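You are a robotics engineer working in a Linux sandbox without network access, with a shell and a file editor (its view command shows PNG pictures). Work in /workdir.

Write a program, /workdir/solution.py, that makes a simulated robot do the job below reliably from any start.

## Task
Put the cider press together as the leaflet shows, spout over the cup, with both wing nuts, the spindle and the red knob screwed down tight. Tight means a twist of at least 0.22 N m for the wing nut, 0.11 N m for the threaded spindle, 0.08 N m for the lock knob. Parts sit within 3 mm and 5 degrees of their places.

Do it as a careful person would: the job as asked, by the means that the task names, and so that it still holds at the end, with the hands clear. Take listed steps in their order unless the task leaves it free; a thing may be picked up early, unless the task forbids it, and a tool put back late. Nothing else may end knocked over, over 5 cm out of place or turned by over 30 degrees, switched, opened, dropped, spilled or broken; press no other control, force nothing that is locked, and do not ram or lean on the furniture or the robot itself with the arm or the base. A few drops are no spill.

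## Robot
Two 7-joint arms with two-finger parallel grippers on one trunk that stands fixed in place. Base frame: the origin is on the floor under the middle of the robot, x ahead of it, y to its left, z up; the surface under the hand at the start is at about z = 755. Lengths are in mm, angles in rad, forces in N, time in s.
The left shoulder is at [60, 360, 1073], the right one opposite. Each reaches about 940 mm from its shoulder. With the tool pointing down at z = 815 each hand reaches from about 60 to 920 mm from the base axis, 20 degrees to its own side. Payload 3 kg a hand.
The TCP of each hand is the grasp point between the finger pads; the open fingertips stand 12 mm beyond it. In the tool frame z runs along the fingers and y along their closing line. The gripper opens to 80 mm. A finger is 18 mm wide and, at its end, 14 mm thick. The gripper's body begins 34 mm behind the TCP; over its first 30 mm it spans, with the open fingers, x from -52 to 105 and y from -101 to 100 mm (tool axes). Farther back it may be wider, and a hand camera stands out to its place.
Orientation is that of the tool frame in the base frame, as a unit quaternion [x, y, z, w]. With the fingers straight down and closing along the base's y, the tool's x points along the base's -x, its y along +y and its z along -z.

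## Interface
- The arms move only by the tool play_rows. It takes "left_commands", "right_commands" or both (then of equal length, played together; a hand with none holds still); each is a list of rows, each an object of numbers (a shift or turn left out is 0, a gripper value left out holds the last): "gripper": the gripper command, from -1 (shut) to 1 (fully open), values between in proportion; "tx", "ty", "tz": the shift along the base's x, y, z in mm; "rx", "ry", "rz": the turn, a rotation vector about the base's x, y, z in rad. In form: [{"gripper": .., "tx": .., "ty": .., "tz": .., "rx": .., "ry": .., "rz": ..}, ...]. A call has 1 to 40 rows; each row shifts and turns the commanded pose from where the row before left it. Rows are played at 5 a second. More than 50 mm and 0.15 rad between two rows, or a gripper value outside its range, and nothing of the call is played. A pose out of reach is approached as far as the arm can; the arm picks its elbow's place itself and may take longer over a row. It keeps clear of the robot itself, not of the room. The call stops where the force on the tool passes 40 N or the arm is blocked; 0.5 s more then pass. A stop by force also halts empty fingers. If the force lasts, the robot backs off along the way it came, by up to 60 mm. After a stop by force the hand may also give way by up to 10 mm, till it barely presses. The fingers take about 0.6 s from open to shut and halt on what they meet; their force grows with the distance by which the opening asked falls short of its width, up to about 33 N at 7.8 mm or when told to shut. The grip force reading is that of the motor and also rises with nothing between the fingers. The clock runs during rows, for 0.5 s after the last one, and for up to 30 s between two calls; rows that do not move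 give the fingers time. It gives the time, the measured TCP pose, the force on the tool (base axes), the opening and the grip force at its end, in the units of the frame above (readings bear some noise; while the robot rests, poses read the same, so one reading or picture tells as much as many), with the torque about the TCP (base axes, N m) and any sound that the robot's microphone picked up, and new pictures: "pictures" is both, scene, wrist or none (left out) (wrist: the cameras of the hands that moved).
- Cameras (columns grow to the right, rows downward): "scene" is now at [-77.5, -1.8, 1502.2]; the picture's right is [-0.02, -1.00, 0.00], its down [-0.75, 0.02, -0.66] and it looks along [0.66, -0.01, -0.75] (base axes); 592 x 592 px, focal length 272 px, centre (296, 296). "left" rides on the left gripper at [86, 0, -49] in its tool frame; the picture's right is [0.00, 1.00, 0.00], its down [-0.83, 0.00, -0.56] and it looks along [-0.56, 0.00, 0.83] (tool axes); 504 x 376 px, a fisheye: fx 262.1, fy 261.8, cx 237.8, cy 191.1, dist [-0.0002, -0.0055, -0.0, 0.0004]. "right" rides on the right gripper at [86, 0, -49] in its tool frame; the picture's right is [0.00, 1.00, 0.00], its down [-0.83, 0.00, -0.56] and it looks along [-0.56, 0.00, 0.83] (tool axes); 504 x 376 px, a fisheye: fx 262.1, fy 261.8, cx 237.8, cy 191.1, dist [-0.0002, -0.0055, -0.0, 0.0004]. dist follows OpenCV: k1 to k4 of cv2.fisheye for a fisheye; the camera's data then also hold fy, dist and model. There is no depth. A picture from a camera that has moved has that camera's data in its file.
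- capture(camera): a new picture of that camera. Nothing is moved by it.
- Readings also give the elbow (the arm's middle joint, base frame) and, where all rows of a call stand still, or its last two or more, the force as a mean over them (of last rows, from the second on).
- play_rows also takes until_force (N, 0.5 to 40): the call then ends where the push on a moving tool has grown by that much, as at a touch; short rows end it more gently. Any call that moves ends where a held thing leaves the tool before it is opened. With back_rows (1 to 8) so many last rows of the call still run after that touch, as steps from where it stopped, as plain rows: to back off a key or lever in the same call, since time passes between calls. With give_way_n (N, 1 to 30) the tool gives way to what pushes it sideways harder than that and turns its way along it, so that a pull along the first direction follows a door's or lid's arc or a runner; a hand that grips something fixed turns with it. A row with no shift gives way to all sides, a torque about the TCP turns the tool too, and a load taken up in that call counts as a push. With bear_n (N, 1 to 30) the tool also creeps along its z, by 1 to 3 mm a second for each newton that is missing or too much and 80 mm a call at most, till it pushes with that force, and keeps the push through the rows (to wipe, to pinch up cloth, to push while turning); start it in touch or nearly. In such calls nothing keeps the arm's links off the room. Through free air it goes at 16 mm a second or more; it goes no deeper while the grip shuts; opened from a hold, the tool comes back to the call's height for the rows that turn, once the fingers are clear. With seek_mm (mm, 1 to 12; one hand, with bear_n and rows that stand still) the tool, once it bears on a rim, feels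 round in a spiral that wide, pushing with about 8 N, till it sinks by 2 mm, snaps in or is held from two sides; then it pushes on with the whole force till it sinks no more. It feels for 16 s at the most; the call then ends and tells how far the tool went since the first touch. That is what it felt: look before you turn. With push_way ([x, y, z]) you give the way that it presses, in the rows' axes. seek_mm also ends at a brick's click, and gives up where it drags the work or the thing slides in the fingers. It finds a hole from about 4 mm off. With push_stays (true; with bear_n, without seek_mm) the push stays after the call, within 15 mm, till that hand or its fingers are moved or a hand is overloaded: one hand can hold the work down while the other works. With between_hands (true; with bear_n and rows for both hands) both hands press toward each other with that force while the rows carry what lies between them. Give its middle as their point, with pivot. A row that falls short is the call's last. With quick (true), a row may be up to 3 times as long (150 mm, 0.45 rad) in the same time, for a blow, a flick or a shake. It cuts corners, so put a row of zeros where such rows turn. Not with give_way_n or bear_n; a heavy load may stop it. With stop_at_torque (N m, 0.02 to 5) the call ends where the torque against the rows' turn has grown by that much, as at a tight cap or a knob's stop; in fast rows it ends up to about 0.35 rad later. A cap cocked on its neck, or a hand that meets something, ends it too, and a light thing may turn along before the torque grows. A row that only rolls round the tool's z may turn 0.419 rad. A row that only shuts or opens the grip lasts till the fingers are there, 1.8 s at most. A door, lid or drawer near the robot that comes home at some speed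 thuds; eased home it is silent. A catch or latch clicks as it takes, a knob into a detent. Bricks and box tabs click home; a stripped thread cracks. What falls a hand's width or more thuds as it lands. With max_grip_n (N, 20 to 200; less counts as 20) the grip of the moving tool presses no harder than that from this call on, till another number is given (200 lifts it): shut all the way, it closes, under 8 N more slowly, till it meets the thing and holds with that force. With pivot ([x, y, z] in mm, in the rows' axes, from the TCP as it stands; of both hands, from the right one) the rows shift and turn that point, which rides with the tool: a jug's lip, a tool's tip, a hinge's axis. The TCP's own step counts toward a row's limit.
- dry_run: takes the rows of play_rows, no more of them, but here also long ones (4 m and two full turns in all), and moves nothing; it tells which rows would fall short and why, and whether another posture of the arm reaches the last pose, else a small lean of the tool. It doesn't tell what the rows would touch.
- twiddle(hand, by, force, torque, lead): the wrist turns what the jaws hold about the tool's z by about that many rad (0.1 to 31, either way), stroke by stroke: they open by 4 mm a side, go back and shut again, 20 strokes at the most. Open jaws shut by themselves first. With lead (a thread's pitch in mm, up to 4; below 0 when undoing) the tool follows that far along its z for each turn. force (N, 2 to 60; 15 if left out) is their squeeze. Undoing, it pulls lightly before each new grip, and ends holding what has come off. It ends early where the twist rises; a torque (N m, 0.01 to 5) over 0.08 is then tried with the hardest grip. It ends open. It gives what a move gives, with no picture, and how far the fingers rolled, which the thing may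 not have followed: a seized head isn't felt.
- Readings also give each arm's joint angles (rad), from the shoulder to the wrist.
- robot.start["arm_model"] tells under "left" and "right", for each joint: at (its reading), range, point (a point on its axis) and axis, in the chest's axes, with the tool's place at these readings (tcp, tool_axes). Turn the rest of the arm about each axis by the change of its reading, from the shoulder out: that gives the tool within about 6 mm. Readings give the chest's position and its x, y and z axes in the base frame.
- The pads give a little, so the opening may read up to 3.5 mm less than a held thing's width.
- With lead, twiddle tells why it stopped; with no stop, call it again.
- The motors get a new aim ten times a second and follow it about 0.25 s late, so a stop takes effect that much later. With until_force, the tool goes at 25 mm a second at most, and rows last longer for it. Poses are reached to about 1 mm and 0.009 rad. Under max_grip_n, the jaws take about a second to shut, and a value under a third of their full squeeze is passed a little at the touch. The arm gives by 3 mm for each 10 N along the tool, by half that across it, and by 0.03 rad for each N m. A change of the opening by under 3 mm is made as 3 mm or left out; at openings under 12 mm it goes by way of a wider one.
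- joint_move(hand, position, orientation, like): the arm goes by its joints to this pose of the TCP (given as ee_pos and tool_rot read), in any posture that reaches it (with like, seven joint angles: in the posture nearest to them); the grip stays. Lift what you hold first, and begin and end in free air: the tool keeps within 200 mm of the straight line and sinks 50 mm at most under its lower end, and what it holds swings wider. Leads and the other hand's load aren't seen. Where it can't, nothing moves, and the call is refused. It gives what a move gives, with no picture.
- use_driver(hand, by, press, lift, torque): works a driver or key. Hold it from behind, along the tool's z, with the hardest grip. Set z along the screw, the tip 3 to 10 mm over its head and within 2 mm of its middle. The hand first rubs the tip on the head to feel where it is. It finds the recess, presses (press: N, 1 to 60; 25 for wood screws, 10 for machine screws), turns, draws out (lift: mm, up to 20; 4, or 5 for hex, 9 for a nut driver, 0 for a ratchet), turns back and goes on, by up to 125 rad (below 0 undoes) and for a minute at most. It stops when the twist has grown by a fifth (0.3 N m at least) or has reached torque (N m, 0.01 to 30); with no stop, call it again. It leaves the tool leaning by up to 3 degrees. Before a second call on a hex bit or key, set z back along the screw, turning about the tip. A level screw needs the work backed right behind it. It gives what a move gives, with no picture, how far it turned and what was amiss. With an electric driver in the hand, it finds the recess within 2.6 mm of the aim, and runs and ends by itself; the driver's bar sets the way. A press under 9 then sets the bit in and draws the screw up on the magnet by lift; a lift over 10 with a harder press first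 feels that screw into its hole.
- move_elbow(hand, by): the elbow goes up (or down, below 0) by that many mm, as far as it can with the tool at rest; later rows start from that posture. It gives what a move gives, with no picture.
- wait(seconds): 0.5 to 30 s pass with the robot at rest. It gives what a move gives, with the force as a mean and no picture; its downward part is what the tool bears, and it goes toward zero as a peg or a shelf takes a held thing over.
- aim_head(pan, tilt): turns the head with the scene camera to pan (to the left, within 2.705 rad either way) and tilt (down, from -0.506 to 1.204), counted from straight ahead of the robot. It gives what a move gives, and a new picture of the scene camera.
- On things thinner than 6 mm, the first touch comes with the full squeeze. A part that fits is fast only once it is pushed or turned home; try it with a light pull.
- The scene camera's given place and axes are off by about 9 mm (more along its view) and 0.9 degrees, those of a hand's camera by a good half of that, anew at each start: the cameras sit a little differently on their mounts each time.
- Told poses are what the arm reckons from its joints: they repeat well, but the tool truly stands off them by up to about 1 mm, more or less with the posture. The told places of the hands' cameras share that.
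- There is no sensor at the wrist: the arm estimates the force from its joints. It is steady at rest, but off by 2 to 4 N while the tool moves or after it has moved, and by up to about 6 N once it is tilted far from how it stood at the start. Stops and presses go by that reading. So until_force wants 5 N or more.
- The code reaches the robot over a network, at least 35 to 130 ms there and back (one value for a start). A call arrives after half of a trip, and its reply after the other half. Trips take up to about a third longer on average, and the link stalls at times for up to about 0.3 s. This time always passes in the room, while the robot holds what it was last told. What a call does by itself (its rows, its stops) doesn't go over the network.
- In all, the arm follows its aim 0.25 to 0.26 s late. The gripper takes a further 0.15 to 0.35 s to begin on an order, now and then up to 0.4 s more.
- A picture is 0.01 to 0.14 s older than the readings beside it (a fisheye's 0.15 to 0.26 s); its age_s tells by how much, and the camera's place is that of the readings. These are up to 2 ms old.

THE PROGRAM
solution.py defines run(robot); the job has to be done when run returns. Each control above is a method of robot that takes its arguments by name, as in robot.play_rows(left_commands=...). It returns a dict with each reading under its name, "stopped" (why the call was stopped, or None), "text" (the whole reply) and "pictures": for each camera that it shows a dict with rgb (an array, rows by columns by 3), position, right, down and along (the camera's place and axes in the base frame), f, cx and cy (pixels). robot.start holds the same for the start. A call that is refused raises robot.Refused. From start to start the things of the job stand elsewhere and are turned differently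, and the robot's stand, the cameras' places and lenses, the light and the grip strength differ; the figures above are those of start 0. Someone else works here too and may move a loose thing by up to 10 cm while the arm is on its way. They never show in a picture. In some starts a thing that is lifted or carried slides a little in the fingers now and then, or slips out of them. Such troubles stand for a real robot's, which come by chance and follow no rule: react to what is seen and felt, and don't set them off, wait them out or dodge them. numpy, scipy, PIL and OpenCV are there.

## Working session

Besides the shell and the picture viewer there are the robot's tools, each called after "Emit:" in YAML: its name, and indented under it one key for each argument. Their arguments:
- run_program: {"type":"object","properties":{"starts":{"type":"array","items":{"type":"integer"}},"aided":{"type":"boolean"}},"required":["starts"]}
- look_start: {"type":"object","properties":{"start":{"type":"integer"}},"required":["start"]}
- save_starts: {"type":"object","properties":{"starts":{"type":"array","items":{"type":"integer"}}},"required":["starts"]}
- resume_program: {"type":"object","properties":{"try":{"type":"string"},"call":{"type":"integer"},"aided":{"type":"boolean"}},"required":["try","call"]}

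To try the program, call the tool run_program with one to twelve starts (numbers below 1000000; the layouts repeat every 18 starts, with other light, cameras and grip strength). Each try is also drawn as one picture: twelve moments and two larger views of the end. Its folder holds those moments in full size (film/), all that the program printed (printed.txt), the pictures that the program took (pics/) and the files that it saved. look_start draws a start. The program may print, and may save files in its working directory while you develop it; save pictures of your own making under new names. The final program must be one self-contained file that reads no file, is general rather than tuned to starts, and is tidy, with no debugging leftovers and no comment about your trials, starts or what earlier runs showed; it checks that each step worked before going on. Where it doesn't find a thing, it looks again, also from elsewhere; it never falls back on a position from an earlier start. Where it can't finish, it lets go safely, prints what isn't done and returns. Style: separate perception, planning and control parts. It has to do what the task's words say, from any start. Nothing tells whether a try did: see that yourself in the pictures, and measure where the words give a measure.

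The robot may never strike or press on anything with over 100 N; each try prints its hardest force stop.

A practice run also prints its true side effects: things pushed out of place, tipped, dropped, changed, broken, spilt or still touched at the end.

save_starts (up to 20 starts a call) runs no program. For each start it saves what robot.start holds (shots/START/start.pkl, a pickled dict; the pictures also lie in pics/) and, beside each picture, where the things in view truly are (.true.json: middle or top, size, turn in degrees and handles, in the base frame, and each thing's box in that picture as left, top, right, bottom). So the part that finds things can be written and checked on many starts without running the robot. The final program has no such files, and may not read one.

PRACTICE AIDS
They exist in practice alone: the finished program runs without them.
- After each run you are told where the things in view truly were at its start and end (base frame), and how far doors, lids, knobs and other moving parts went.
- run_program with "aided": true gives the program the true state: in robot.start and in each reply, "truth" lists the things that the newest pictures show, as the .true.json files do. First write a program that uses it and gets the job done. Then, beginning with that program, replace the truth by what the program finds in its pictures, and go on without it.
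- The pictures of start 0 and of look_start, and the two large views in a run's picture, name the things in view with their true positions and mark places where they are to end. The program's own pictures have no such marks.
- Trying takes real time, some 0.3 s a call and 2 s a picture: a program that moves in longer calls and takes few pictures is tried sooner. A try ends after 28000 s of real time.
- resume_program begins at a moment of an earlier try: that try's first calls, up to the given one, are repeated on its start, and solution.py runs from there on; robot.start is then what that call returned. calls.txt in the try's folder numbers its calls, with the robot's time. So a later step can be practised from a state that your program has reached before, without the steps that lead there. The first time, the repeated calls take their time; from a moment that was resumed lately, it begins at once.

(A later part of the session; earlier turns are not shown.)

```bash
cd /workdir; cat src/d2_grasp.py
```

```text
# ======================================================================================
# Planning: grasps, and where and how a held part is set down
# ======================================================================================

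APPROACH, HOVER, RETREAT = 70.0, 24.0, 55.0
TIGHT_PLAY = 5.5


@dataclass
class Grasp:
    """A way to take a part; grasps with the same `style` hold it alike."""
    tool: np.ndarray
    held: np.ndarray  # the part's pose in the tool frame once the fingers have shut
    width: float
    opening: float
    cost: float
    style: tuple
    posture: np.ndarray = None  # at the beginning of the approach
    way_out: list = None


@dataclass
class Setting:
    """A way to set a held part down."""
    part: np.ndarray
    posture: np.ndarray  # while the part hovers over its place
    cost: float


@dataclass
class Stance:
    """One arm as it stands, with its room when a part is in it and when that is gone."""
    side: str
    posture: np.ndarray
    room: Room
    emptied: Room


def pinched(shape, in_tool, opening, depth=11.5):
    """The points of a shape that lie between the pads, in the tool frame."""
    points = carry(in_tool, shape.cloud)
    x, y, z = points.T
    return points[(abs(x) < 9) & (abs(y) < opening / 2) & (z > -6) & (z < depth)]


def width_of(points):
    return np.ptp(points[:, 1]) if len(points) else 0.0


def crowding(room, tools, opening):
    """The cost of the room that is left round the fingers and round the hand, at the worst of these poses."""
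    cost = 0
    for tool in tools:
        fingers, hand = room.hand_gaps(tool, opening)
        if fingers < 1.0 or hand < 4 or room.tip_gap(tool, opening) < 0:
            return np.inf
        cost = max(cost, 5 / fingers + 20 / hand)
    return cost


def off_the_floor(room, tool, opening):
    return moved(tool, max(0.3 - room.tip_gap(tool, opening), 0) * Z)


def proper_grasps(room, name, pose, slants=(0,), play=TIGHT_PLAY):
    """The grasps that the part's grip allows as it lies; a slant (in degrees) tips the closing axis."""
    grip, shape, up = GRIPS[kind_of(name)], shape_of(name), pose[2, :3]
    level = wrapped(np.arctan2(up[1], up[0]) + np.pi / 2 - np.arctan2(grip.closing[1], grip.closing[0]), np.pi)
    level = np.clip(level, -grip.give * DEG, grip.give * DEG) if norm(up[:2]) > 0.1 else 0.0
    leans, opening = range(-grip.most_lean, grip.most_lean + 1, 10), grip.width + grip.play
    for spin, lean, flip, slant in itertools.product(grip.spins, leans, (0, 1), slants):
        pads = pose @ turn(Z, spin * DEG + level) @ tool_pose(grip.contact, -Z, grip.closing)
        pads = pads @ turn(Y, lean * DEG) @ turn(Z, flip * np.pi)
        tool = pads @ turn(X, slant * DEG) @ shift(0, 0, -grip.inset)
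        if abs(pads[2, 1]) > 0.2 or tool[2, 2] > -0.55:
            continue
        raised = off_the_floor(room, tool, grip.width + play)
        rise = raised[2, 3] - tool[2, 3]
        held = inverse(moved(pads, rise * Z) @ shift(0, 0, -grip.inset)) @ pose
        firm, edge, beyond = (width_of(pinched(shape, held, opening, depth)) for depth in (9, 11.5, 14))
        if abs(edge - grip.width) < 3.5 and beyond - edge < 0.8 and rise < 6:
            cost = 3 * (edge - firm > 1.5) + 0.3 * rise + 6 * abs(tool[2, 1]) + 3 * (1 + tool[2, 2])
            style = (lean, flip, spin if kind_of(name) == "pan" else 0)
            yield Grasp(raised, held, edge, opening, cost + 0.8 * abs(lean) / grip.most_lean, style)


def slanted_grasps(room, name, pose):
    for play in (TIGHT_PLAY, GRIPS[kind_of(name)].play):
        yield from proper_grasps(room, name, pose, (10, -10, 18, -18), play)


def any_grasps(room, name, pose):
    """Pinches from above that can carry a part in whatever attitude it lies."""
    shape = shape_of(name)
    cloud = carry(pose, shape.points)
    along = pose[:3, 2] if abs(pose[2, 2]) < 0.9 else pose[:3, 0]
    yaws = np.arctan2(along[1], along[0]) + np.arange(36) * 10 * DEG
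    aside = np.array([0, 0.15, -0.15, 0.4, -0.4, 0.65, -0.65, 0.9, -0.9]) * shape.radius
    for yaw, offset, lean, slant in itertools.product(yaws, aside, (0, 15, -15, 30, -30, 45, -45), (0, 12, -12)):
        middle = cloud.mean(0) + offset * heading(yaw)
        heights = cloud[abs((cloud - middle) @ heading(yaw)) < 9, 2]
        if not len(heights):
            continue
        tool = shift(*middle[:2], max(heights.mean(), heights.max() - 28)) @ turn(Z, yaw) @ DOWN
        tool = tool @ turn(X, slant * DEG) @ turn(Y, lean * DEG) @ shift(0, 0, -4)
        points = pinched(shape, inverse(tool) @ pose, 4 * shape.radius)
        width = width_of(points)
        if not 2 < width < WIDE_OPEN - TIGHT_PLAY or not steady(points):
            continue
        opening = min(width + 11, WIDE_OPEN)
        tool = off_the_floor(room, tool @ shift(0, points[:, 1].min() + width / 2), width + TIGHT_PLAY)
        held = inverse(tool) @ pose
        points = pinched(shape, held, opening, 10)
        if abs(width_of(points) - width) < 1.5 and steady(points):
            narrowest = min(width_of(pinched(shape, shift(*by) @ held, opening, 10)) for by in (4 * X, -4 * X, 1.5 * Z))
            cost = 0.15 * abs(offset) + 0.04 * abs(lean) + 0.15 * abs(slant) + 0.1 * abs(width - 12)
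            if narrowest > max(width - 0.8, 2):
                yield Grasp(tool, held, width, opening, cost, (yaw, offset, lean, slant))


def steady(points):
    """Whether pads that shut on these points rest on them: turning the points a little would not narrow the grip."""
    x, y, z = points.T
    turned = [np.ptp(y + 0.12 * way) for way in (x, -x)] + [np.ptp(y + 0.12 * way) + 0.9 for way in (z, -z)]
    return min(turned) > np.ptp(y) - 0.1


def rubbing(room, points, way):
    """How much a part's points come near other things while it makes a series of shifts."""
    starts = np.cumsum([np.zeros(3), *way], axis=0)
    passed = [start + share * step for start, step in zip(starts, way)
              for share in np.linspace(0, 1, int(norm(step) / 4) + 1)]
    gaps = room.tree.query(np.concatenate([points[::3] + by for by in passed]), distance_upper_bound=3)[0]
    return (gaps < 2.2).sum() / len(points[::3])


def ways_out(room, name, pose):
    """Shifts that take a part from its place into free air, those that rub least on other things first."""
    points = carry(pose, shape_of(name).cloud)
    lift = np.clip(room.floor + 85 - points[:, 2].min(), 55, 90)
    ways = [[lift * Z], [lift * pose[:3, 2] * np.sign(pose[2, 2]), 20 * Z]][:1 + (abs(pose[2, 2]) > 0.8)]
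    ways += [[8 * Z, length * heading(yaw), lift * Z] for length in (20, 50) for yaw in np.arange(12) * 30 * DEG]
    return sorted(ways, key=lambda way: rubbing(room, points, way) + 0.001 * norm(way).sum() + 0.03 * len(way))[:4]


def clear_way_out(room, posture, tool, opening, ways):
    """The first of the ways along which the arm can go from a grasp; or None."""
    for way in ways:
        q, pose = posture, tool
        for step in way:
            passed = [moved(pose, share * step) for share in (0.3, 0.6, 1)]
            pose = passed[-1]
            q = room.arm.follow(q, pose) if np.isfinite(crowding(room, passed, opening)) else None
            if q is None or room.arm_gap(q) < 10:
                break
        else:
            return way
    return None


def best_grasp(stance, grasps, ways, onward_cost, bound=np.inf):
    """The cheapest grasp under `bound`, counting what it costs to go on with it; or None."""
    room, arm = stance.room, stance.room.arm
    grasps = [g for g in grasps if any(np.isfinite(crowding(room, [g.tool], opening))
                                       for opening in (g.opening, g.width + TIGHT_PLAY))]
    postures, strains = arm.postures([grasp.tool @ shift(0, 0, -APPROACH) for grasp in grasps], stance.posture)
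    costs = strains + [grasp.cost for grasp in grasps]
    best, onward = None, {}
    for k in np.argsort(costs):
        grasp = grasps[k]
        if costs[k] + onward.get(grasp.style, 0) + 1.0 >= bound:
            continue
        passed = [grasp.tool @ shift(0, 0, -back) for back in (0, 9, 20, 45, APPROACH)]
        cost, opening = min((costs[k] + cramp + crowding(room, passed, opening), opening)
                            for opening, cramp in ((grasp.opening, 0), (grasp.width + TIGHT_PLAY, 0.7)))
        down = arm.follow(postures[k], grasp.tool) if cost < bound else None
        if down is None or min(room.arm_gap(postures[k]), room.arm_gap(down)) < 10:
            continue
        way = clear_way_out(stance.emptied, down, grasp.tool, grasp.width, ways)
        if way is None:
            continue
        if grasp.style not in onward:
            onward[grasp.style] = onward_cost(grasp)
        cost += onward[grasp.style] + 0.5 * arm.strain(down) + 3 * (way is not ways[0])
        if cost < bound:
            best, bound = replace(grasp, opening=opening, cost=cost, posture=postures[k], way_out=way), cost
    return best


def seat_of(name, things):
    """The pose in which a part is let go, before any thread draws it down."""
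    seat = SEATS[name]
    return things[seat.host] @ shift(*seat.place) @ shift(0, 0, seat.travel)


def seat_poses(name, things):
    return [seat_of(name, things) @ turn(Z, yaw) for yaw in np.arange(0, 6.28, SEATS[name].period or 15 * DEG)]


def best_setting(room, poses, in_tool, opening, rise, posture=None):
    """The cheapest way to lower a held part into one of the poses from `rise` above it; or None."""
    arm = room.arm
    tools = [off_the_floor(room, pose @ inverse(in_tool), opening) for pose in poses]
    postures, costs = arm.postures([moved(tool, rise * Z) for tool in tools], posture)
    costs += [4 * max(-tool[2, 0], 0) for tool in tools]  # a low camera sees little of the place
    costs += [0.5 * (tool @ in_tool - pose)[2, 3] for tool, pose in zip(tools, poses)]  # the part would fall this far
    best = None
    for k in np.argsort(costs):
        tool, bound = tools[k], best.cost if best else np.inf
        if costs[k] + 0.5 >= bound:
            break
        passed = [moved(tool, up * Z) for up in (0, rise / 2, rise)] + [tool @ shift(0, 0, -RETREAT)]
        cost = costs[k] + crowding(room, passed, opening)
        down = arm.follow(postures[k], tool) if cost < bound else None
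        away = None if down is None else arm.follow(down, passed[-1])
        if away is not None and min(room.arm_gap(q) for q in (postures[k], down, away)) > 10:
            best = Setting(poses[k], postures[k], cost)
    return best


def resting_poses(room, name, pose, board, shoulders, count=6):
    """Poses, on free spots of the board that both arms reach well, for a part in its present attitude."""
    shape = shape_of(name)
    spots = carry(board, [(x, y, 0) for x in range(-100, 101, 20) for y in range(-360, 361, 20)])
    free = cKDTree(room.cloud[:, :2]).query(spots[:, :2])[0] - shape.radius
    stretch = np.max([norm(spots - shoulder) for shoulder in shoulders], axis=0)
    poses = []
    for spot in spots[np.argsort(0.1 * stretch - np.minimum(free, 45) + 100 * (free < 8))[:count]]:
        for yaw in np.arange(8) * 45 * DEG:
            turned = turn(Z, yaw) @ pose
            foot = np.r_[carry(turned, shape.middle)[:2], carry(turned, shape.hull)[:, 2].min()]
            poses.append(moved(turned, spot - foot))
    return poses


def seating_tool(tool, held, seat, period):
    """The tool pose that puts a held part on its seat, turning it as little as may be."""
    part = tool @ held
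    yaw = yaw_of(inverse(seat) @ aligning(part[:3, 2], seat[:3, 2]) @ part)
    return seat @ turn(Z, yaw - wrapped(yaw, period) if period else yaw) @ inverse(held)


def untried(grasps, failed):
    """The grasps that are unlike all of the tool poses that have failed."""
    return [grasp for grasp in grasps if not any(
        norm((grasp.tool - tool)[:3, 3]) < 5 and abs(grasp.tool[:3, 1] @ tool[:3, 1]) > np.cos(8 * DEG)
        and angle_between(grasp.tool[:3, 2], tool[:3, 2]) < 15 * DEG for tool in failed)]


def choose_grasp(name, things, stances, failed):
    """The best stance and grasp for a part, and whether that will seat it or only shift it to a free spot."""
    pose, shoulders = things[name], [stance.room.arm.shoulder for stance in stances]
    ways = ways_out(stances[0].emptied, name, pose)
    seats = seat_poses(name, things), SEATS[name].lead_in + HOVER
    spots = resting_poses(stances[0].emptied, name, pose, things["board"], shoulders), HOVER
    for grasps_of, places in ((proper_grasps, seats), (slanted_grasps, seats), (proper_grasps, spots),
                              (any_grasps, spots)):
        best = None
        for stance in stances:
            def onward_cost(grasp):
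                setting = best_setting(stance.emptied, places[0], grasp.held, grasp.opening, places[1])
                return setting.cost if setting else np.inf

            grasps = untried(grasps_of(stance.room, name, pose), failed)
            grasp = best_grasp(stance, grasps, ways, onward_cost, best[1].cost if best else np.inf)
            best = (stance, grasp, places is seats) if grasp else best
        if best:
            return best
    return None


@dataclass
class Drag:
    """A way to draw a low part out of a corner, with a fingertip on its top."""
    tool: np.ndarray
    opening: float
    way: np.ndarray
    posture: np.ndarray  # at the beginning of the approach
    cost: float


def drag_ways(room, points):
    """Level shifts that take a part's points away from tall things, with their costs, cheapest first."""
    tall = cKDTree(room.cloud[room.cloud[:, 2] > room.floor + 45, :2])
    ways = np.array([length * heading(yaw) for length in (20, 35, 55) for yaw in np.arange(24) * 15 * DEG])
    here, there = (np.minimum(tall.query((points.mean(0) + by)[..., :2])[0], 70) for by in (0, ways))
    costs = 0.3 * (here - there) + [20 * rubbing(room, points, [way]) + 5 * (room.floor_gap(points + way).min() < -2)
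                                    for way in ways]
    return [(ways[k], costs[k]) for k in np.argsort(costs) if there[k] > here + 5]


def touching_poses(room, point):
    """Poses of the open hand that put a fingertip on a point, with their costs."""
    tips = box_outlines(hand_boxes(WIDE_OPEN)[:2])
    for yaw, lean, slant in itertools.product(range(0, 360, 10), range(-42, 43, 7), (8, 16, 24, 32, 39)):
        for side in (1, -1):
            tool = turn(Z, yaw * DEG) @ DOWN @ turn(X, side * slant * DEG) @ turn(Y, lean * DEG)
            corners = carry(tool, tips)
            tool = moved(tool, point - corners[corners[:, 2] < corners[:, 2].min() + 0.1].mean(0))
            cost = 8 * (1 + tool[2, 2]) + crowding(room, [tool], WIDE_OPEN)
            if np.isfinite(cost):
                yield tool, cost


def plan_drag(stance, name, pose):
    """The cheapest drag for a part that no grasp can reach; or None."""
    room, arm, points = stance.emptied, stance.room.arm, carry(pose, shape_of(name).cloud)
    touches = list(touching_poses(room, points[points[:, 2] > points[:, 2].max() - 0.7].mean(0)))
    postures, costs = arm.postures([tool @ shift(0, 0, -APPROACH) for tool, _ in touches], stance.posture)
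    costs += [cost for _, cost in touches]
    best, ways = None, drag_ways(room, points)
    for k in np.argsort(costs)[:min(np.isfinite(costs).sum(), 150)]:
        tool = touches[k][0]
        down, back = arm.follow(postures[k], tool), -APPROACH * tool[:3, 2]
        if down is None or not clear_way_out(room, down, tool, WIDE_OPEN, [[0.1 * Z, back]]):
            continue
        for way, way_cost in ways:
            if best and costs[k] + way_cost >= best.cost:
                break
            if clear_way_out(room, down, tool, WIDE_OPEN, [[way, 5 * Z, back]]):
                best = Drag(tool, WIDE_OPEN, way, postures[k], costs[k] + way_cost)
    return best


def turning_posture(arm, name, pose, margin=0.0):
    """The posture over a part that is to be screwed, late in a stroke, and its cost; `margin` adds reach."""
    place = carry(pose, (0, 0, TURNINGS[kind_of(name)].height + HOVER))
    place += margin * unit((place - arm.shoulder) * (1, 1, 0))
    postures, costs = arm.postures([shift(*place) @ turn(Z, yaw) @ DOWN for yaw in np.arange(4) * 90 * DEG])
    return np.r_[postures[costs.argmin(), :6], arm.stroke_end - 0.8 * arm.clockwise], costs.min()


def strokes_needed(name):
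    """How many strokes take a part down its thread."""
    return int(np.ceil(2 * np.pi * SEATS[name].travel / SEATS[name].pitch / (0.95 * TURNINGS[kind_of(name)].stroke)))


def pull_needed(arms, things):
    """The shift of the frame that lets an arm screw over its middle with the hand upright."""
    frame = things["frame"]
    arm = min(arms, key=lambda arm: norm(arm.shoulder - frame[:3, 3]))
    knob = frame @ shift(0, 0, SHOULDER_Z + SEATS["knob"].place[2] + SEATS["knob"].travel)
    if np.isfinite(turning_posture(arm, "knob", knob, 4)[1]):
        return np.zeros(3)
    toward = unit((arm.shoulder - frame[:3, 3]) * (1, 1, 0))
    enough = (by for by in range(10, 46, 5) if np.isfinite(turning_posture(arm, "knob", knob, 20 - by)[1]))
    return next(enough, 46) * toward


def in_the_way(name, things, pull):
    """Whether a loose part would be pushed or hemmed in by the frame if that were drawn nearer."""
    frames = [moved(things["frame"], share * pull) for share in (0, 0.5, 1)]
    posts = np.concatenate([carry(frame, [(0, -POST_Y, 0), (0, POST_Y, 0)]) for frame in frames])
    foot = cKDTree(np.concatenate([carry(frame, SHAPES["frame"].cloud)[:, :2] for frame in frames[1:]]))
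    points = carry(things[name], shape_of(name).cloud)
    return norm((posts - points.mean(0))[:, :2]).min() < 65 or foot.query(points[:, :2])[0].min() < 2


def off_seat(name, things, depth=0.0):
    """How far a part is from sitting `depth` down its thread, in mm and in rad."""
    off = inverse(seat_of(name, things) @ shift(0, 0, -depth)) @ things[name]
    middle, period = shape_of(name).middle * Z, SEATS[name].period
    return norm(carry(off, middle) - middle), max(tilt_of(off), abs(wrapped(yaw_of(off), period)) if period else 0)


def on_seat(name, things, loose=False):
    """A part's pose squared to its seat; a `loose` one keeps its sideways offset."""
    seat, period = seat_of(name, things), SEATS[name].period
    off = inverse(seat) @ things[name]
    yaw = yaw_of(righted(off))
    aside = carry(off, shape_of(name).middle * Z) * (loose, loose, 0)
    return seat @ shift(*aside) @ turn(Z, yaw - wrapped(yaw, period) if period else yaw)
```

```bash
cd /workdir; cat src/b_models.py; cat src/c3_search.py
```

```text
# ======================================================================================
# Models: the parts (origin on the axis at the underside, z up) and the hand
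# ======================================================================================

def ring_of(mesh, count):
    return [mesh.at(turn(Z, k * 2 * np.pi / count)) for k in range(count)]


def arc(x, y, radius, first, last, count):
    return [(x + radius * np.cos(a), y + radius * np.sin(a)) for a in np.linspace(first, last, count)]


POST_Y, SHOULDER_Z, STUD_TOP = 100.0, 190.0, 221.0
BEAM_TOP, BUSH_TOP = 22.0, 29.2
PRESS_HEIGHT = 245.0
CUP_X = -90.2
BOARD_HALF, BOARD_THICK = np.array([135.0, 400.0]), 12.0
TABLE_Z = 755.0
FRAME_ON_BOARD = np.array([35.5, 0.0, 0.0])
STAND_AT, STAND_TOP = (20.0, -185.0), 64.0
PLATE = [(52.5, -51), (52.5, 51), (26, 117), (12, 122), (-12, 122), (-26, 117)]

SHAPES = {
    "board": Shape(box(-135, 135, -400.3, 400.3, -9, -2.2, "board"), spacing=20),
    "stands": Shape(
        *[tube(6.6, 13.8, low, high, "board", 16).at(shift(*STAND_AT)) for low, high in ((0, 10.5), (56, STAND_TOP))],
        box(31, 38.6, -190.7, -179.3, 0, STAND_TOP - 0.1, "board"),
        tube(21.2, 23.5, 0, 20, "board").at(shift(-85, 255)),
        *[rod(2.8, 0, 8, "board", 12).at(shift(x, y)) for x, y in ((-85, -120), (-85, -200), (-95, -290))]),
    "frame": Shape(
        prism(PLATE + [(-x, -y) for x, y in PLATE], 0, 10.9, "paint"),
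        prism([(-45, -32.8), (-45, 32.8), (-105, 32.8), (-114.4, 30.5), (-121, 23.7), (-122.9, 14.1), (-122.9, -3),
               (-120, -15.3), (-112.9, -24.9), (-103.3, -31.2), (-92, -32.8)], 0, 10.4, "paint"),
        tube(26.7, 30.1, 5.1, 14.9, "paint").at(shift(CUP_X)),
        lathe([(0, 5), (42.5, 5), (28, 29), (28, 56), (54.2, 56), (54.2, 67.5), (0, 67.5)], "paint", 32),
        box(-20.6, 20.6, -20.6, 20.6, 67, 67.6, "paint"),
        *ring_of(rod(12.7, 5, 19.8, "paint", 16).at(shift(0, POST_Y)), 2),
        *ring_of(lathe([(0, 15), (6.8, 15), (6.8, SHOULDER_Z), (3.7, SHOULDER_Z), (3.7, STUD_TOP), (0, STUD_TOP)],
                       "steel", 16).at(shift(0, POST_Y)), 2)),
    "cup": Shape(
        lathe([(0, 0), (22.5, 0), (25, 2.5), (25, 39.9), (21.5, 39.9), (21.5, 4.6), (0, 4.6)], "enamel", 32),
        spacing=3),
    "strainer": Shape(
        lathe([(0, 0), (5.8, 1), (13, 6), (20, 18), (27.7, 18), (27.7, 26.1), (20.2, 26.1), (19, 18), (12, 7.5),
               (0, 3)], "steel", 32), spacing=2.5),
    "pan": Shape(
        lathe([(0, 7.3), (59.8, 7.3), (59.8, 25.3), (56.3, 25.3), (56.3, 10.4), (0, 10.4)], "steel", 32),
        box(-20, 20, -20, 20, 0, 7.5, "steel"),
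        box(-87.1, -55, -11.2, 11.2, 7.3, 9, "steel"),
        *[box(-87.1, -58, y - 0.6, y + 0.6, 9, 25.3, "steel") for y in (-10.6, 10.6)],
        *ring_of(box(47, 53, -2.8, 2.8, 9.9, 16, "steel").at(turn(Z, 45 * DEG)), 4)),
    "cage": Shape(
        lathe([(0, 0), (44.7, 0), (45.5, 74.8), (38.4, 74.8), (38.4, 51.3), (0, 51.3)], "oak", 32),
        *[tube(44, 45.9, low, low + 8.8, "iron", 32) for low in (9.5, 54.6)]),
    "disc": Shape(
        rod(36.8, 0, 10, "beech", 32),
        lathe([(0, 9), (16.8, 9), (16.8, 10.6), (12.8, 12.3), (12.8, 36), (0, 36)], "iron"), spacing=3),
    "beam": Shape(
        box(-17.9, 17.9, -121.9, 121.9, 0, BEAM_TOP, "beech"),
        tube(6.3, 14.6, 21, BUSH_TOP, "brass"),
        *ring_of(rod(5.0, 21, BEAM_TOP + 0.1, "iron", 16).at(shift(0, POST_Y)), 2)),
    "nut": Shape(
        tube(4.3, 8, 0, 10.6, "brass", 16),
        *ring_of(prism([(7.4, 2.3), (12.5, 2.3), (20.5, 12.1), (19.9, 18.1), (17.4, 20.8), (12.1, 19.5), (7.4, 10.3)],
                       -1.2, 1.2, "brass").at(turn(X, 90 * DEG)), 2), spacing=1.6),
    "spindle": Shape(
        lathe([(0, 0), (3.5, 0), (5.3, 2.1), (5.3, 60.5), (0, 60.5)], "thread", 16),
        lathe([(0, 60.2), (13, 60.2), (13, 78.2), (4.6, 78.2), (4.6, 90), (3.2, 90), (3.2, 99.5), (0, 99.5)],
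              "nickel", 16), spacing=2.2),
    "wheel": Shape(
        lathe(arc(41.9, 5.9, 5.9, -np.pi, np.pi, 11), "iron", 32),
        tube(5.5, 12.8, 0, 11.8, "iron"),
        *ring_of(box(8, 40, -3.2, 3.2, 2.5, 9.3, "iron"), 3), spacing=3),
    "knob": Shape(
        lathe([(0, 0), (8.5, 0), (8.5, 12.4), (11.5, 12.4), (14.9, 14), (14.9, 24.3), (12.8, 27.3), (7, 29.3), (0, 30)],
              "red"), spacing=2),
}

# The turn about z after which a part looks the same again (0: any turn).
PERIODS = {"board": 2 * np.pi, "frame": 2 * np.pi, "pan": 2 * np.pi, "beam": np.pi, "nut": np.pi,
           "wheel": 2 * np.pi / 3}


@dataclass
class Seat:
    """Where a part belongs on its host."""
    host: str
    place: tuple
    lead_in: float  # how far the part slides in after it has first met the press
    period: float = 0.0  # of the turns about z at which it fits (0: at any)
    pitch: float = 0.0  # of its thread, if it is screwed on
    travel: float = 0.0  # how far the thread then draws it down
    hidden: bool = False  # from the hand's camera by the part itself


# In the leaflet's order.
SEATS = {
    "cup": Seat("frame", (CUP_X, 0, 11.5), 2),
    "strainer": Seat("cup", (0, 0, 22), 18),
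    "pan": Seat("frame", (0, 0, 61.8), 7, period=2 * np.pi),
    "cage": Seat("pan", (0, 0, 10.7), 15),
    "disc": Seat("cage", (0, 0, 53.5), 22),
    "beam": Seat("frame", (0, 0, SHOULDER_Z), 31, period=np.pi, hidden=True),
    "nut 1": Seat("frame", (0, -POST_Y, SHOULDER_Z + BEAM_TOP), 1.5, pitch=1.25, travel=7.5),
    "nut 2": Seat("frame", (0, POST_Y, SHOULDER_Z + BEAM_TOP), 1.5, pitch=1.25, travel=7.5),
    "spindle": Seat("beam", (0, 0, -25), 45, pitch=1.75, travel=10),
    "wheel": Seat("beam", (0, 0, 53.2), 21),
    "knob": Seat("beam", (0, 0, 66.2), 2, pitch=1.25, travel=7.4),
}


@dataclass
class Grip:
    """A way to hold a part: the pads meet it about `contact`, closing along an axis that `spins` turn about z."""
    contact: tuple
    closing: np.ndarray
    width: float
    spins: tuple  # in degrees, as are the next two
    give: float  # how far a spin may be altered to make the closing axis level
    most_lean: int  # of the fingers from the part's axis, about the closing axis
    inset: float = 5.0  # of the contact beyond the TCP
    play: float = 15.0  # added to the width for going on and off


ROUND = tuple(range(0, 180, 15))
GRIPS = {
    "frame": Grip((CUP_X, 0, 6), Y, 65.6, (0,), 0, 30, 5, 13),
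    "cup": Grip((0, 0, 26), Y, 50, ROUND, 90, 90),
    "strainer": Grip((0, 0, 22.5), Y, 55.4, ROUND, 90, 90, 6),
    "pan": Grip((58, 0, 19), X, 4.5, (0, 20, -20, 70, -70, 90, -90, 110, -110, 118, -118, 153, -153), 0, 20, 6, 18),
    "cage": Grip((42, 0, 63), X, 7.5, tuple(range(0, 360, 15)), 90, 30, 4, 19),
    "disc": Grip((0, 0, 27), Y, 25.6, ROUND, 90, 70),
    "beam": Grip((0, 0, 11), X, 35.8, (0,), 0, 40, 3),
    "nut": Grip((0, 0, 14.5), X, 40.5, (0,), 35, 120, 4, 11),
    "spindle": Grip((0, 0, 69), Y, 26, ROUND, 90, 110, 3),
    "wheel": Grip((17.5, 0, 6), X, 60.6, (0, 120, 240), 0, 20, 7, 10),
    "knob": Grip((0, 0, 19.5), Y, 29.8, ROUND, 90, 110, 4),
}


@dataclass
class Turning:
    """How the fingers screw a part down from above."""
    height: float  # of the TCP over the part's underside
    width: float
    opening: float  # for turning back
    stroke: float


TURNINGS = {
    "nut": Turning(16, 16, 50, np.pi),
    "spindle": Turning(75, 26, 36, 4.6),
    "knob": Turning(23, 29.8, 40, 4.6),
}


def kind_of(name):
    return name.split()[0]


def shape_of(name):
    return SHAPES[kind_of(name)]


CAMERA_ON_TOOL = pose_of(Rotation.from_rotvec([-0.4677, -0.4679, 1.5199]).as_matrix(), (86, 0, -49))
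WIDE_OPEN = 80.0


def hand_boxes(opening):
    """The hand as boxes (low corner, high corner) in the tool frame; the first four are the fingers."""
    y = opening / 2
    return np.array([
        [(-9, y, -7), (9, y + 14, 12)], [(-9, -y - 14, -7), (9, -y, 12)],
        [(-10.5, y + 5, -34), (10.5, y + 25, -7)], [(-10.5, -y - 25, -34), (10.5, -y - 5, -7)],
        [(-20.5, -102, -50), (20.5, 102, -34)], [(-25, -102, -68), (25, 102, -50)], [(-30, -102, -150), (30, 102, -68)],
        [(-52, -19, -92), (-25, 19, -48)], [(72, -15, -76), (106, 15, -39)], [(25, -6, -92), (76, 6, -56)],
        [(-44, -44, -200), (44, 44, -90)]], float)


def finger_shape(opening):
    """What the hand's camera sees of the fingers."""
    side = turn(Z, 90 * DEG) @ turn(X, 90 * DEG)
    finger = [box(-9, 9, 0, 8.9, -5.4, 9.8, "pad"),
              prism([(8.9, -5.4), (14, -5.4), (13.8, 9.2), (8.9, 9.2)], -9.5, 9.5, "hand").at(side),
              prism([(8.9, -5.4), (15.5, -20.1), (24, -20.1), (14, -5.4)], -10, 10, "hand").at(side)]
    return Shape(*[m for mesh in finger for m in ring_of(mesh.at(shift(0, opening / 2)), 2)], spacing=10)


def hand_shape(opening):
    """What hides things from the hand's camera."""
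    y = opening / 2
    finger = [box(-9.8, 9.8, y - 0.3, y + 15, -6.3, 11, "hand"), box(-11, 11, y + 7, y + 27, -36, -6, "hand")]
    return Shape(*[m for mesh in finger for m in ring_of(mesh, 2)], box(-24, 24, -103, 103, -100, -32, "hand"),
                 spacing=30)


# ======================================================================================
# Perception: searching for a part by its colours and its outline
# ======================================================================================

WORK_AREA = np.array([(x, y, -BOARD_THICK) for x in np.linspace(-190, 230, 9) for y in np.linspace(-520, 520, 21)])


def bodies_of(things, without=()):
    return [(shape_of(name), pose) for name, pose in things.items() if name not in ("board", *without)]


class View:
    """A picture as evidence for one shape, given the other things that are known."""

    def __init__(self, picture, shape, things, without):
        self.picture, self.shape, self.others = picture, shape, bodies_of(things, without)
        cells = tint_cells(picture.tints - picture.mount.white)
        rivals = backdrop_likelihood(cells, ~self._mask([(things["board"], WORK_AREA)]))
        floor = np.full(cells.shape, -1.6)
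        for material in TINTS:
            mask = self._mask([(pose, points) for shape, pose in self.others
                               for made_of, points in shape.pieces if made_of == material])
            rivals[mask] += LIKELIHOODS[material][cells[mask]]
            floor[mask] = -0.4
        free = picture.inside(np.indices(cells.shape)[::-1].transpose(1, 2, 0), 1)
        free &= ~self._mask([(pose, points) for shape, pose in picture.blockers for _, points in shape.pieces])
        self.odds = [(np.clip(np.log(LIKELIHOODS[material][cells] / rivals + 1e-3), floor, 2.0) * free)
                     .astype(np.float32) for material in self.shape.palette]
        self.any_odds = np.max(self.odds, axis=0)

    def _mask(self, pieces):
        """The pixels within the hull of any of the (pose, points) pieces."""
        mask = np.zeros(self.picture.size[::-1], np.uint8)
        for pose, points in pieces:
            local = carry(inverse(self.picture.pose) @ pose, points)
            local = local[local[:, 2] > 0]
            if len(local) > 2:
                cv2.fillConvexPoly(mask, cv2.convexHull(np.rint(self.picture.image_of(local)).astype(np.int32)), 1)
        return mask > 0

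    def colour_scores(self, rotations, middles, cell):
        """Log odds, in mm^2 of silhouette, for the shape's middle at each place (rows) in each attitude (columns)."""
        shape, picture = self.shape, self.picture
        anchor = middles.mean(0)
        chosen = np.random.default_rng(0).permutation(len(shape.points))[:int(3 * shape.area / cell ** 2)]
        points = (shape.points[chosen] - shape.middle) @ rotations.transpose(0, 2, 1) + anchor
        local = carry(inverse(picture.pose), points)
        pitch = cell * picture.focal[0] / norm(anchor - picture.eye)
        spots = np.rint((picture.image_of(local) - picture.project(anchor)) / pitch).astype(int)
        half = min(abs(spots).max(), 30)
        spots = np.clip(spots, -half, half) + half
        far_first = np.argsort(-norm(local), axis=1)
        spots = np.take_along_axis(spots[..., 1] * (2 * half + 1) + spots[..., 0], far_first, 1)
        templates = np.full((len(rotations), (2 * half + 1) ** 2), -1)
        np.put_along_axis(templates, spots, shape.point_colours[chosen][far_first], 1)
        grid = (np.indices((2 * half + 1,) * 2)[::-1].reshape(2, -1).T - half) * pitch
        pixels = picture.project(middles)[:, None] + grid
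        scores = 0
        for k, odds in enumerate(self.odds):
            patches = picture.sample(pixels, cv2.GaussianBlur(odds, (0, 0), 0.35 * pitch))
            scores = scores + patches @ (templates == k).T.astype(np.float32)
        return scores * cell ** 2

    def agreement(self, pose):
        """Mean colour odds of the visible surface, mean match of the visible edges, and the two amounts seen."""
        shape, picture = self.shape, self.picture
        chosen = np.random.default_rng(0).permutation(len(shape.points))[:900]
        points = carry(pose, shape.points[chosen])
        normals = shape.normals[shape.point_faces[chosen]] @ pose[:3, :3].T
        facing = (normals * unit(picture.eye - points)).sum(1)
        keep = np.flatnonzero((facing > 0) & picture.inside(picture.project(points)))
        bodies = [(shape, pose), *picture.blockers, *self.others]
        keep = keep[~hidden(points[keep] + 0.15 * normals[keep], picture.eye, bodies)]
        edges = visible_edges(shape, pose, picture, bodies[1:])
        if len(edges.points) < 8:
            return np.zeros(4)
        odds = picture.sample(picture.project(points)[None], np.dstack(self.odds)).reshape(len(points), -1)
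        colour = odds[keep, shape.point_colours[chosen[keep]]] @ facing[keep] / (facing[keep].sum() + 1e-6)
        offset, clear = nearest_edges(picture, *edge_normals(picture, pose, edges), 3.0, self.any_odds, edges.rim)
        weights = np.where(edges.rim, 1.0, 0.6)
        met = np.average(clear * np.exp(-0.5 * (offset / 1.1) ** 2), weights=weights)
        spacing = 2.5 * norm(carry(pose, shape.middle) - picture.eye) / picture.focal[0]
        return np.array([colour, met, facing[keep].sum() / len(chosen) * 4, weights.sum() * spacing / shape.radius / 9])


def views_of(name, pictures, things):
    return [View(picture, shape_of(name), things, [name]) for picture in pictures]


@dataclass
class Match:
    """A fitted pose with the evidence for it."""
    pose: np.ndarray
    colour: float
    edges: float
    seen: float
    score: float

    @property
    def sound(self):
        return self.seen > 0.25 and self.edges > 0.22 and self.colour > -0.1 and self.colour + 5 * self.edges > 2.1

    @property
    def credible(self):
        """Good enough for a thing that was expected just there."""
        return self.edges > 0.15 and self.colour + 5 * self.edges > 1.4


def match_of(views, pose):
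    colour, edges, area, length = np.array([view.agreement(pose) for view in views]).T
    return Match(pose, colour @ area / max(area.sum(), 1e-6), edges @ length / max(length.sum(), 1e-6), area.max(),
                 (colour @ area + 3 * (edges - 0.25) @ length) / len(views))


def attitudes(kind, most_tilt):
    """Rotations that cover the attitudes of a part up to a tilt, leaving out those that look the same."""
    step = np.clip(9 / SHAPES[kind].radius, 0.1 if most_tilt < 1 else 0.2, 0.36)
    period = PERIODS.get(kind, 0)
    spins = np.linspace(0, period, int(period / step) + 1, endpoint=False)
    angles = [(azimuth, tilt, spin - azimuth) for tilt in np.linspace(0, most_tilt, round(most_tilt / step) + 1)
              for azimuth in np.linspace(0, 2 * np.pi, int(2 * np.pi * np.sin(tilt) / step) + 1, endpoint=False)
              for spin in spins]
    return Rotation.from_euler("ZYZ", angles).as_matrix()


def difference(kind, a, b):
    """How far apart two poses of a part are: the middles in mm, and the attitudes in rad."""
    middle = SHAPES[kind].middle
    angle = angle_between(a[:3, 2], b[:3, 2])
    if kind in PERIODS:
        angle = max(angle, abs(wrapped(yaw_of(inverse(a) @ aligning(b[:3, 2], a[:3, 2]) @ b), PERIODS[kind])))
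    return norm(carry(a, middle) - carry(b, middle)), angle


def best_poses(kind, scores, rotations, middles, count):
    """The best few poses of a table of scores that differ in attitude."""
    rows, poses = scores.argmax(0), []
    tops = scores.max(0)
    for k in np.argsort(-tops)[:200]:
        pose = pose_of(rotations[k], middles[rows[k]]) @ shift(*-SHAPES[kind].middle)
        if len(poses) == count or (poses and tops[k] < 0.6 * tops.max()):
            break
        if all(difference(kind, pose, other)[1] > 0.55 for other in poses):
            poses.append(pose)
    return poses


def cell_of(shape):
    return float(np.clip(shape.radius / 11, 2.5, 9))


def likely_places(views, board, near, span, count):
    """Places where the views agree on a patch of the shape's colours, best first."""
    shape = views[0].shape
    size = np.sqrt(shape.area) / 4
    shares = np.bincount(shape.point_colours) / len(shape.points)
    offsets = np.arange(-span[0], span[0] + 1, 6), np.arange(-span[1], span[1] + 1, 6)
    heights = np.r_[0:60:12, 60:160:25] - 4.0
    grid = np.stack(np.meshgrid(heights, *offsets, indexing="ij")[::-1], -1)[..., [1, 0, 2]]
    grid = carry(board, grid + carry(inverse(board), near) * (1, 1, 0))
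    volume = 0
    for view in views:
        pixels = view.picture.project(grid).reshape(-1, grid.shape[2], 2)
        odds = np.log(np.tensordot(np.sqrt(shares), np.exp(view.odds), 1) / np.sqrt(shares).sum())
        volume = volume + view.picture.sample(pixels, odds).reshape(grid.shape[:3]) / len(views)
    volume = np.array([cv2.GaussianBlur(level, (0, 0), size / 10) - 0.6 * cv2.GaussianBlur(level, (0, 0), size / 3)
                       for level in volume])
    volume -= 0.004 * heights[:, None, None]
    places = []
    for _ in range(count):
        best = np.unravel_index(volume.argmax(), volume.shape)
        if volume[best] > 0:
            places.append(grid[best])
            volume[:, norm((grid[0] - grid[best])[..., :2]) < max(shape.radius, 30)] = -np.inf
    return places


def search_at(kind, views, place, table, most_tilt):
    """Rough poses of a part whose middle is near a place, and the best one's colour score."""
    shape = SHAPES[kind]
    cell = cell_of(shape)
    rotations = attitudes(kind, most_tilt)
    across = np.arange(-6, 7) * cell
    heights = np.unique(np.maximum(place[2] + np.arange(-3, 5) * 1.5 * cell, table + 4))
    middles = np.array([(place[0] + x, place[1] + y, z) for x in across for y in across for z in heights])
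    scores = sum(view.colour_scores(rotations, middles, cell) for view in views) / len(views) / (shape.area / 4)
    lowest = middles[:, 2:] + (rotations[:, 2] @ (shape.hull - shape.middle).T).min(1) - table
    scores -= 0.05 * np.maximum(-lowest - cell, 0) + 0.003 * np.maximum(lowest - 25, 0)
    return best_poses(kind, scores, rotations, middles, 5), scores.max()


def refine(views, poses, spread, basis=None):
    """The best match that a fit from one of the rough poses gives."""
    shape, pictures, others = views[0].shape, [view.picture for view in views], views[0].others
    wide = cell_of(shape) * 1.6 * max(p.focal[0] / norm(p.eye - carry(poses[0], shape.middle)) for p in pictures)
    matches = []
    for pose in poses:
        guess = Guess(shape, pose, spread, basis, odds={view.picture: view.any_odds for view in views})
        fit([guess], pictures, np.geomspace(np.clip(wide, 4, 12), 2, 4), others, most=120)
        matches.append(match_of(views, guess.pose))
    return max(matches, key=lambda match: match.score)


def lengthways(views, match):
    """The match or a better one: a long part's outline fits nearly as well when it is slid or rolled over."""
    shape, spread = views[0].shape, (4, 4, 4, 0.1, 0.1, 0.1)
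    extent, core = np.ptp(shape.hull, axis=0), shape.points.mean(0)
    if extent.max() < 3 * np.median(extent):
        return match
    along = np.eye(3)[extent.argmax()]
    slides = [shift(*share * extent.max() * along) for share in (-0.14, -0.09, -0.04, 0.04, 0.09, 0.14)]
    for changes in (slides, [shift(*core) @ turn(along, np.pi) @ shift(*-core)]):
        rival = refine(views, [match.pose @ change for change in changes], spread)
        match = rival if rival.score > match.score + 0.05 else match
    return match


def grounded(shape, pose, board):
    """The pose moved onto the table or the board, if it lies about on one of them."""
    hull = carry(inverse(board) @ pose, shape.hull)
    over_board = (abs(hull[:, :2]) < BOARD_HALF - 2).all(1)
    gap = (hull[:, 2] + BOARD_THICK * ~over_board).min()
    return moved(pose, -gap * Z) if -5 < gap < 1.2 else pose


def supported(shape, pose, board, others):
    """Whether a part in this pose lies on the board, on the table or against another thing."""
    points = carry(pose, shape.cloud)
    tree = cKDTree(points)
    return points[:, 2].min() < board[2, 3] + 12 or any(
        tree.query(carry(place, other.cloud), distance_upper_bound=8)[0].min() < 8 for other, place in others)


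def resting_tilt(shape, pose):
    """The tilt at which a part that is let go in this pose comes to rest on level ground."""
    hull = (shape.hull - shape.points.mean(0)) @ pose[:3, :3].T
    outward = unit(pose[:3, 2] * (1, 1, 0) + 1e-6 * X)
    changes = np.arange(-tilt_of(pose), np.pi - tilt_of(pose), 1 * DEG)
    heights = (np.outer(np.sin(changes), hull @ outward) - np.outer(np.cos(changes), hull[:, 2])).max(1)
    k = abs(changes).argmin()
    while heights[max(k - 1, 0):k + 2].min() < heights[k]:
        k = max(k - 1, 0) + heights[max(k - 1, 0):k + 2].argmin()
    return tilt_of(pose) + changes[k]


def settle(views, match):
    """The match, or one with the tilt at which the part would rest, if that is about as good."""
    shape, pose = views[0].shape, match.pose
    outward, tilt = unit(pose[:3, 2] * (1, 1, 0) + 1e-6 * X), resting_tilt(shape, pose)
    basis = tool_pose(carry(pose, shape.middle), Z, np.cross(Z, outward))
    rested = basis @ turn(Y, tilt - tilt_of(pose)) @ inverse(basis) @ pose
    rival = refine(views, [rested], (4, 4, 4, 0.2 if np.sin(tilt) > 0.1 else 0.001, 0.001, 0.2), basis)
    return rival if rival.sound and rival.score > 0.94 * match.score else match


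def find_part(name, pictures, things, near, span):
    """The best match for a part in its last known pose or within (x, y) spans of a place; or None."""
    kind, shape, board = kind_of(name), shape_of(name), things["board"]
    views = views_of(name, pictures, things)
    places = []
    for place in likely_places(views, board, near, span, 5):
        seeing = [view for view in views if view.picture.inside(view.picture.project(place), 15)]
        places += [(place, sorted(seeing, key=lambda view: norm(view.picture.eye - place))[:4])] if seeing else []

    def finished(seeing, match, level=False):
        """The match at its best, if it is sound and the part could lie so."""
        match = lengthways(seeing, match) if match.credible else match
        match = settle(seeing, match) if match.sound and not level else match
        return match if match.sound and supported(shape, match.pose, board, views[0].others) else None

    best = finished(views, refine(views, [things[name]], (4, 4, 4, 0.2, 0.2, 0.3))) if name in things else None
    for most_tilt, spread in ((0, 0.001), (np.pi, 0.3)):
        found = [(*search_at(kind, seeing, place, board[2, 3] - BOARD_THICK, most_tilt), seeing)
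                 for place, seeing in places]
        for poses, score, seeing in found:
            if score > max(0.6 * max(score for _, score, _ in found), 0):
                match = finished(seeing, refine(seeing, poses, (6, 6, 6, spread, spread, 0.3)), most_tilt == 0)
                if match and (best is None or match.score > best.score + 0.03 * most_tilt):
                    best = match
        if best and best.edges > 0.45 and shape.radius > 45 and kind != "spindle":
            break
    return best and replace(best, pose=grounded(shape, best.pose, board))


def track(name, pictures, things, spread, changes=(np.eye(4),)):
    """The best match that fits give from a thing's known pose, with each of the changes made to it."""
    return refine(views_of(name, pictures, things), [things[name] @ change for change in changes], spread)


def track_press(pictures, things, members, at):
    """The match for the frame with the parts that are on it, as one body; `at` is the place that matters most."""
    frame = things["frame"]
    meshes = [mesh.at(inverse(frame) @ things[name]) for name in members for mesh in shape_of(name).meshes]
    views = [View(picture, Shape(*meshes, spacing=7), things, members) for picture in pictures]
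    level = righted(frame, carry(inverse(frame), at))
    level[2, 3] = things["board"][2, 3]
    guess = Guess(views[0].shape, level, (2.5, 2.5, 0.6, 0.002, 0.002, 0.012), shift(*at),
                  odds={view.picture: view.any_odds for view in views})
    fit([guess], pictures, (8, 5, 3, 2, 1.5), views[0].others, most=700)
    return match_of(views, guess.pose)


def find_held(name, picture, things, expected):
    """The match for a part between the fingers, which may have slid or swung from its expected place in the tool."""
    kind, tool = kind_of(name), picture.tool
    (view,), shape = views_of(name, [picture], things), shape_of(name)
    pads = tool @ shift(0, 0, 3)
    spread = (2, 0.5, 2, 0.15 if kind == "nut" else 0.02, 0.1, 0.03)
    match = refine([view], [tool @ expected], spread, pads)
    angles = np.arange(-12, 13) * 7.5 * DEG
    swung = np.array([pads @ turn(Y, angle) @ shift(0, 0, -3) @ expected for angle in angles])
    centres = swung[:, :3, :3] @ shape.middle + swung[:, :3, 3]
    cell = cell_of(shape)
    steps = np.arange(-1, 1.01, 0.1) * (14 + norm(centres[12] - pads[:3, 3]))
    middles = centres[12] + np.array([(x, 0, z) for x in steps for z in steps]) @ tool[:3, :3].T
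    scores = view.colour_scores(swung[:, :3, :3], middles, cell) / (shape.area / 4)
    scores -= 0.002 * norm(middles[:, None] - centres) ** 2 + 0.1 * abs(angles)
    rival = refine([view], best_poses(kind, scores, swung[:, :3, :3], middles, 3), (4, 0.5, 4, *spread[3:]), pads)
    return rival if rival.score > match.score + 0.25 else match


def search_frame(views, board, expected):
    """The match for the frame, which stands on the board at or near the expected pose."""
    middle, table = carry(expected, SHAPES["frame"].middle), board[2, 3] - BOARD_THICK
    found = [search_at("frame", views, middle + (x, y, 0), table, 0) for x in (-80, 0, 80) for y in (-80, 0, 80)]
    poses = [poses[0] for poses, _ in sorted(found, key=lambda poses_and_score: -poses_and_score[1])[:4]]
    poses += search_at("frame", views, carry(poses[0], SHAPES["frame"].middle), table, 0)[0]
    poses = [moved(pose, (board[2, 3] - pose[2, 3]) * Z) for pose in (expected, *poses)]
    return refine(views, poses, (10, 10, 0.5, 0.001, 0.001, 0.1))


def calibrate(pictures, board):
    """Sets a hand camera's mount by its pictures of board, frame and fingers; gives the poses of the two."""
    mount = pictures[0].mount
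    board = board_contrast(pictures, board[:3, 3], 60, 6, yaw_of(board) + np.arange(-4, 5) * DEG)[0]
    mount.white = board_tints(pictures, board)
    views = views_of("frame", pictures, {"board": board})
    frame = search_frame(views, board, board @ shift(*FRAME_ON_BOARD)).pose
    level = (10, 10, 0.5, 0.001, 0.001, 0.1)
    guesses = [Guess(SHAPES["board"], board, level),
               Guess(SHAPES["frame"], frame, level, odds={view.picture: view.any_odds for view in views})]
    fit(guesses, pictures, (12, 9, 6, 4, 3, 2), mount=mount)
    fixed = (0.3, 0.3, 0.3, 0.001, 0.001, 0.001)
    fingers = [Guess(finger_shape(p.opening), p.tool, fixed, p.tool, p) for p in pictures]
    fit(guesses + fingers, pictures, (4, 3, 2, 1.5), mount=mount)
    return guesses[0].pose, match_of(views, guesses[1].pose)
```

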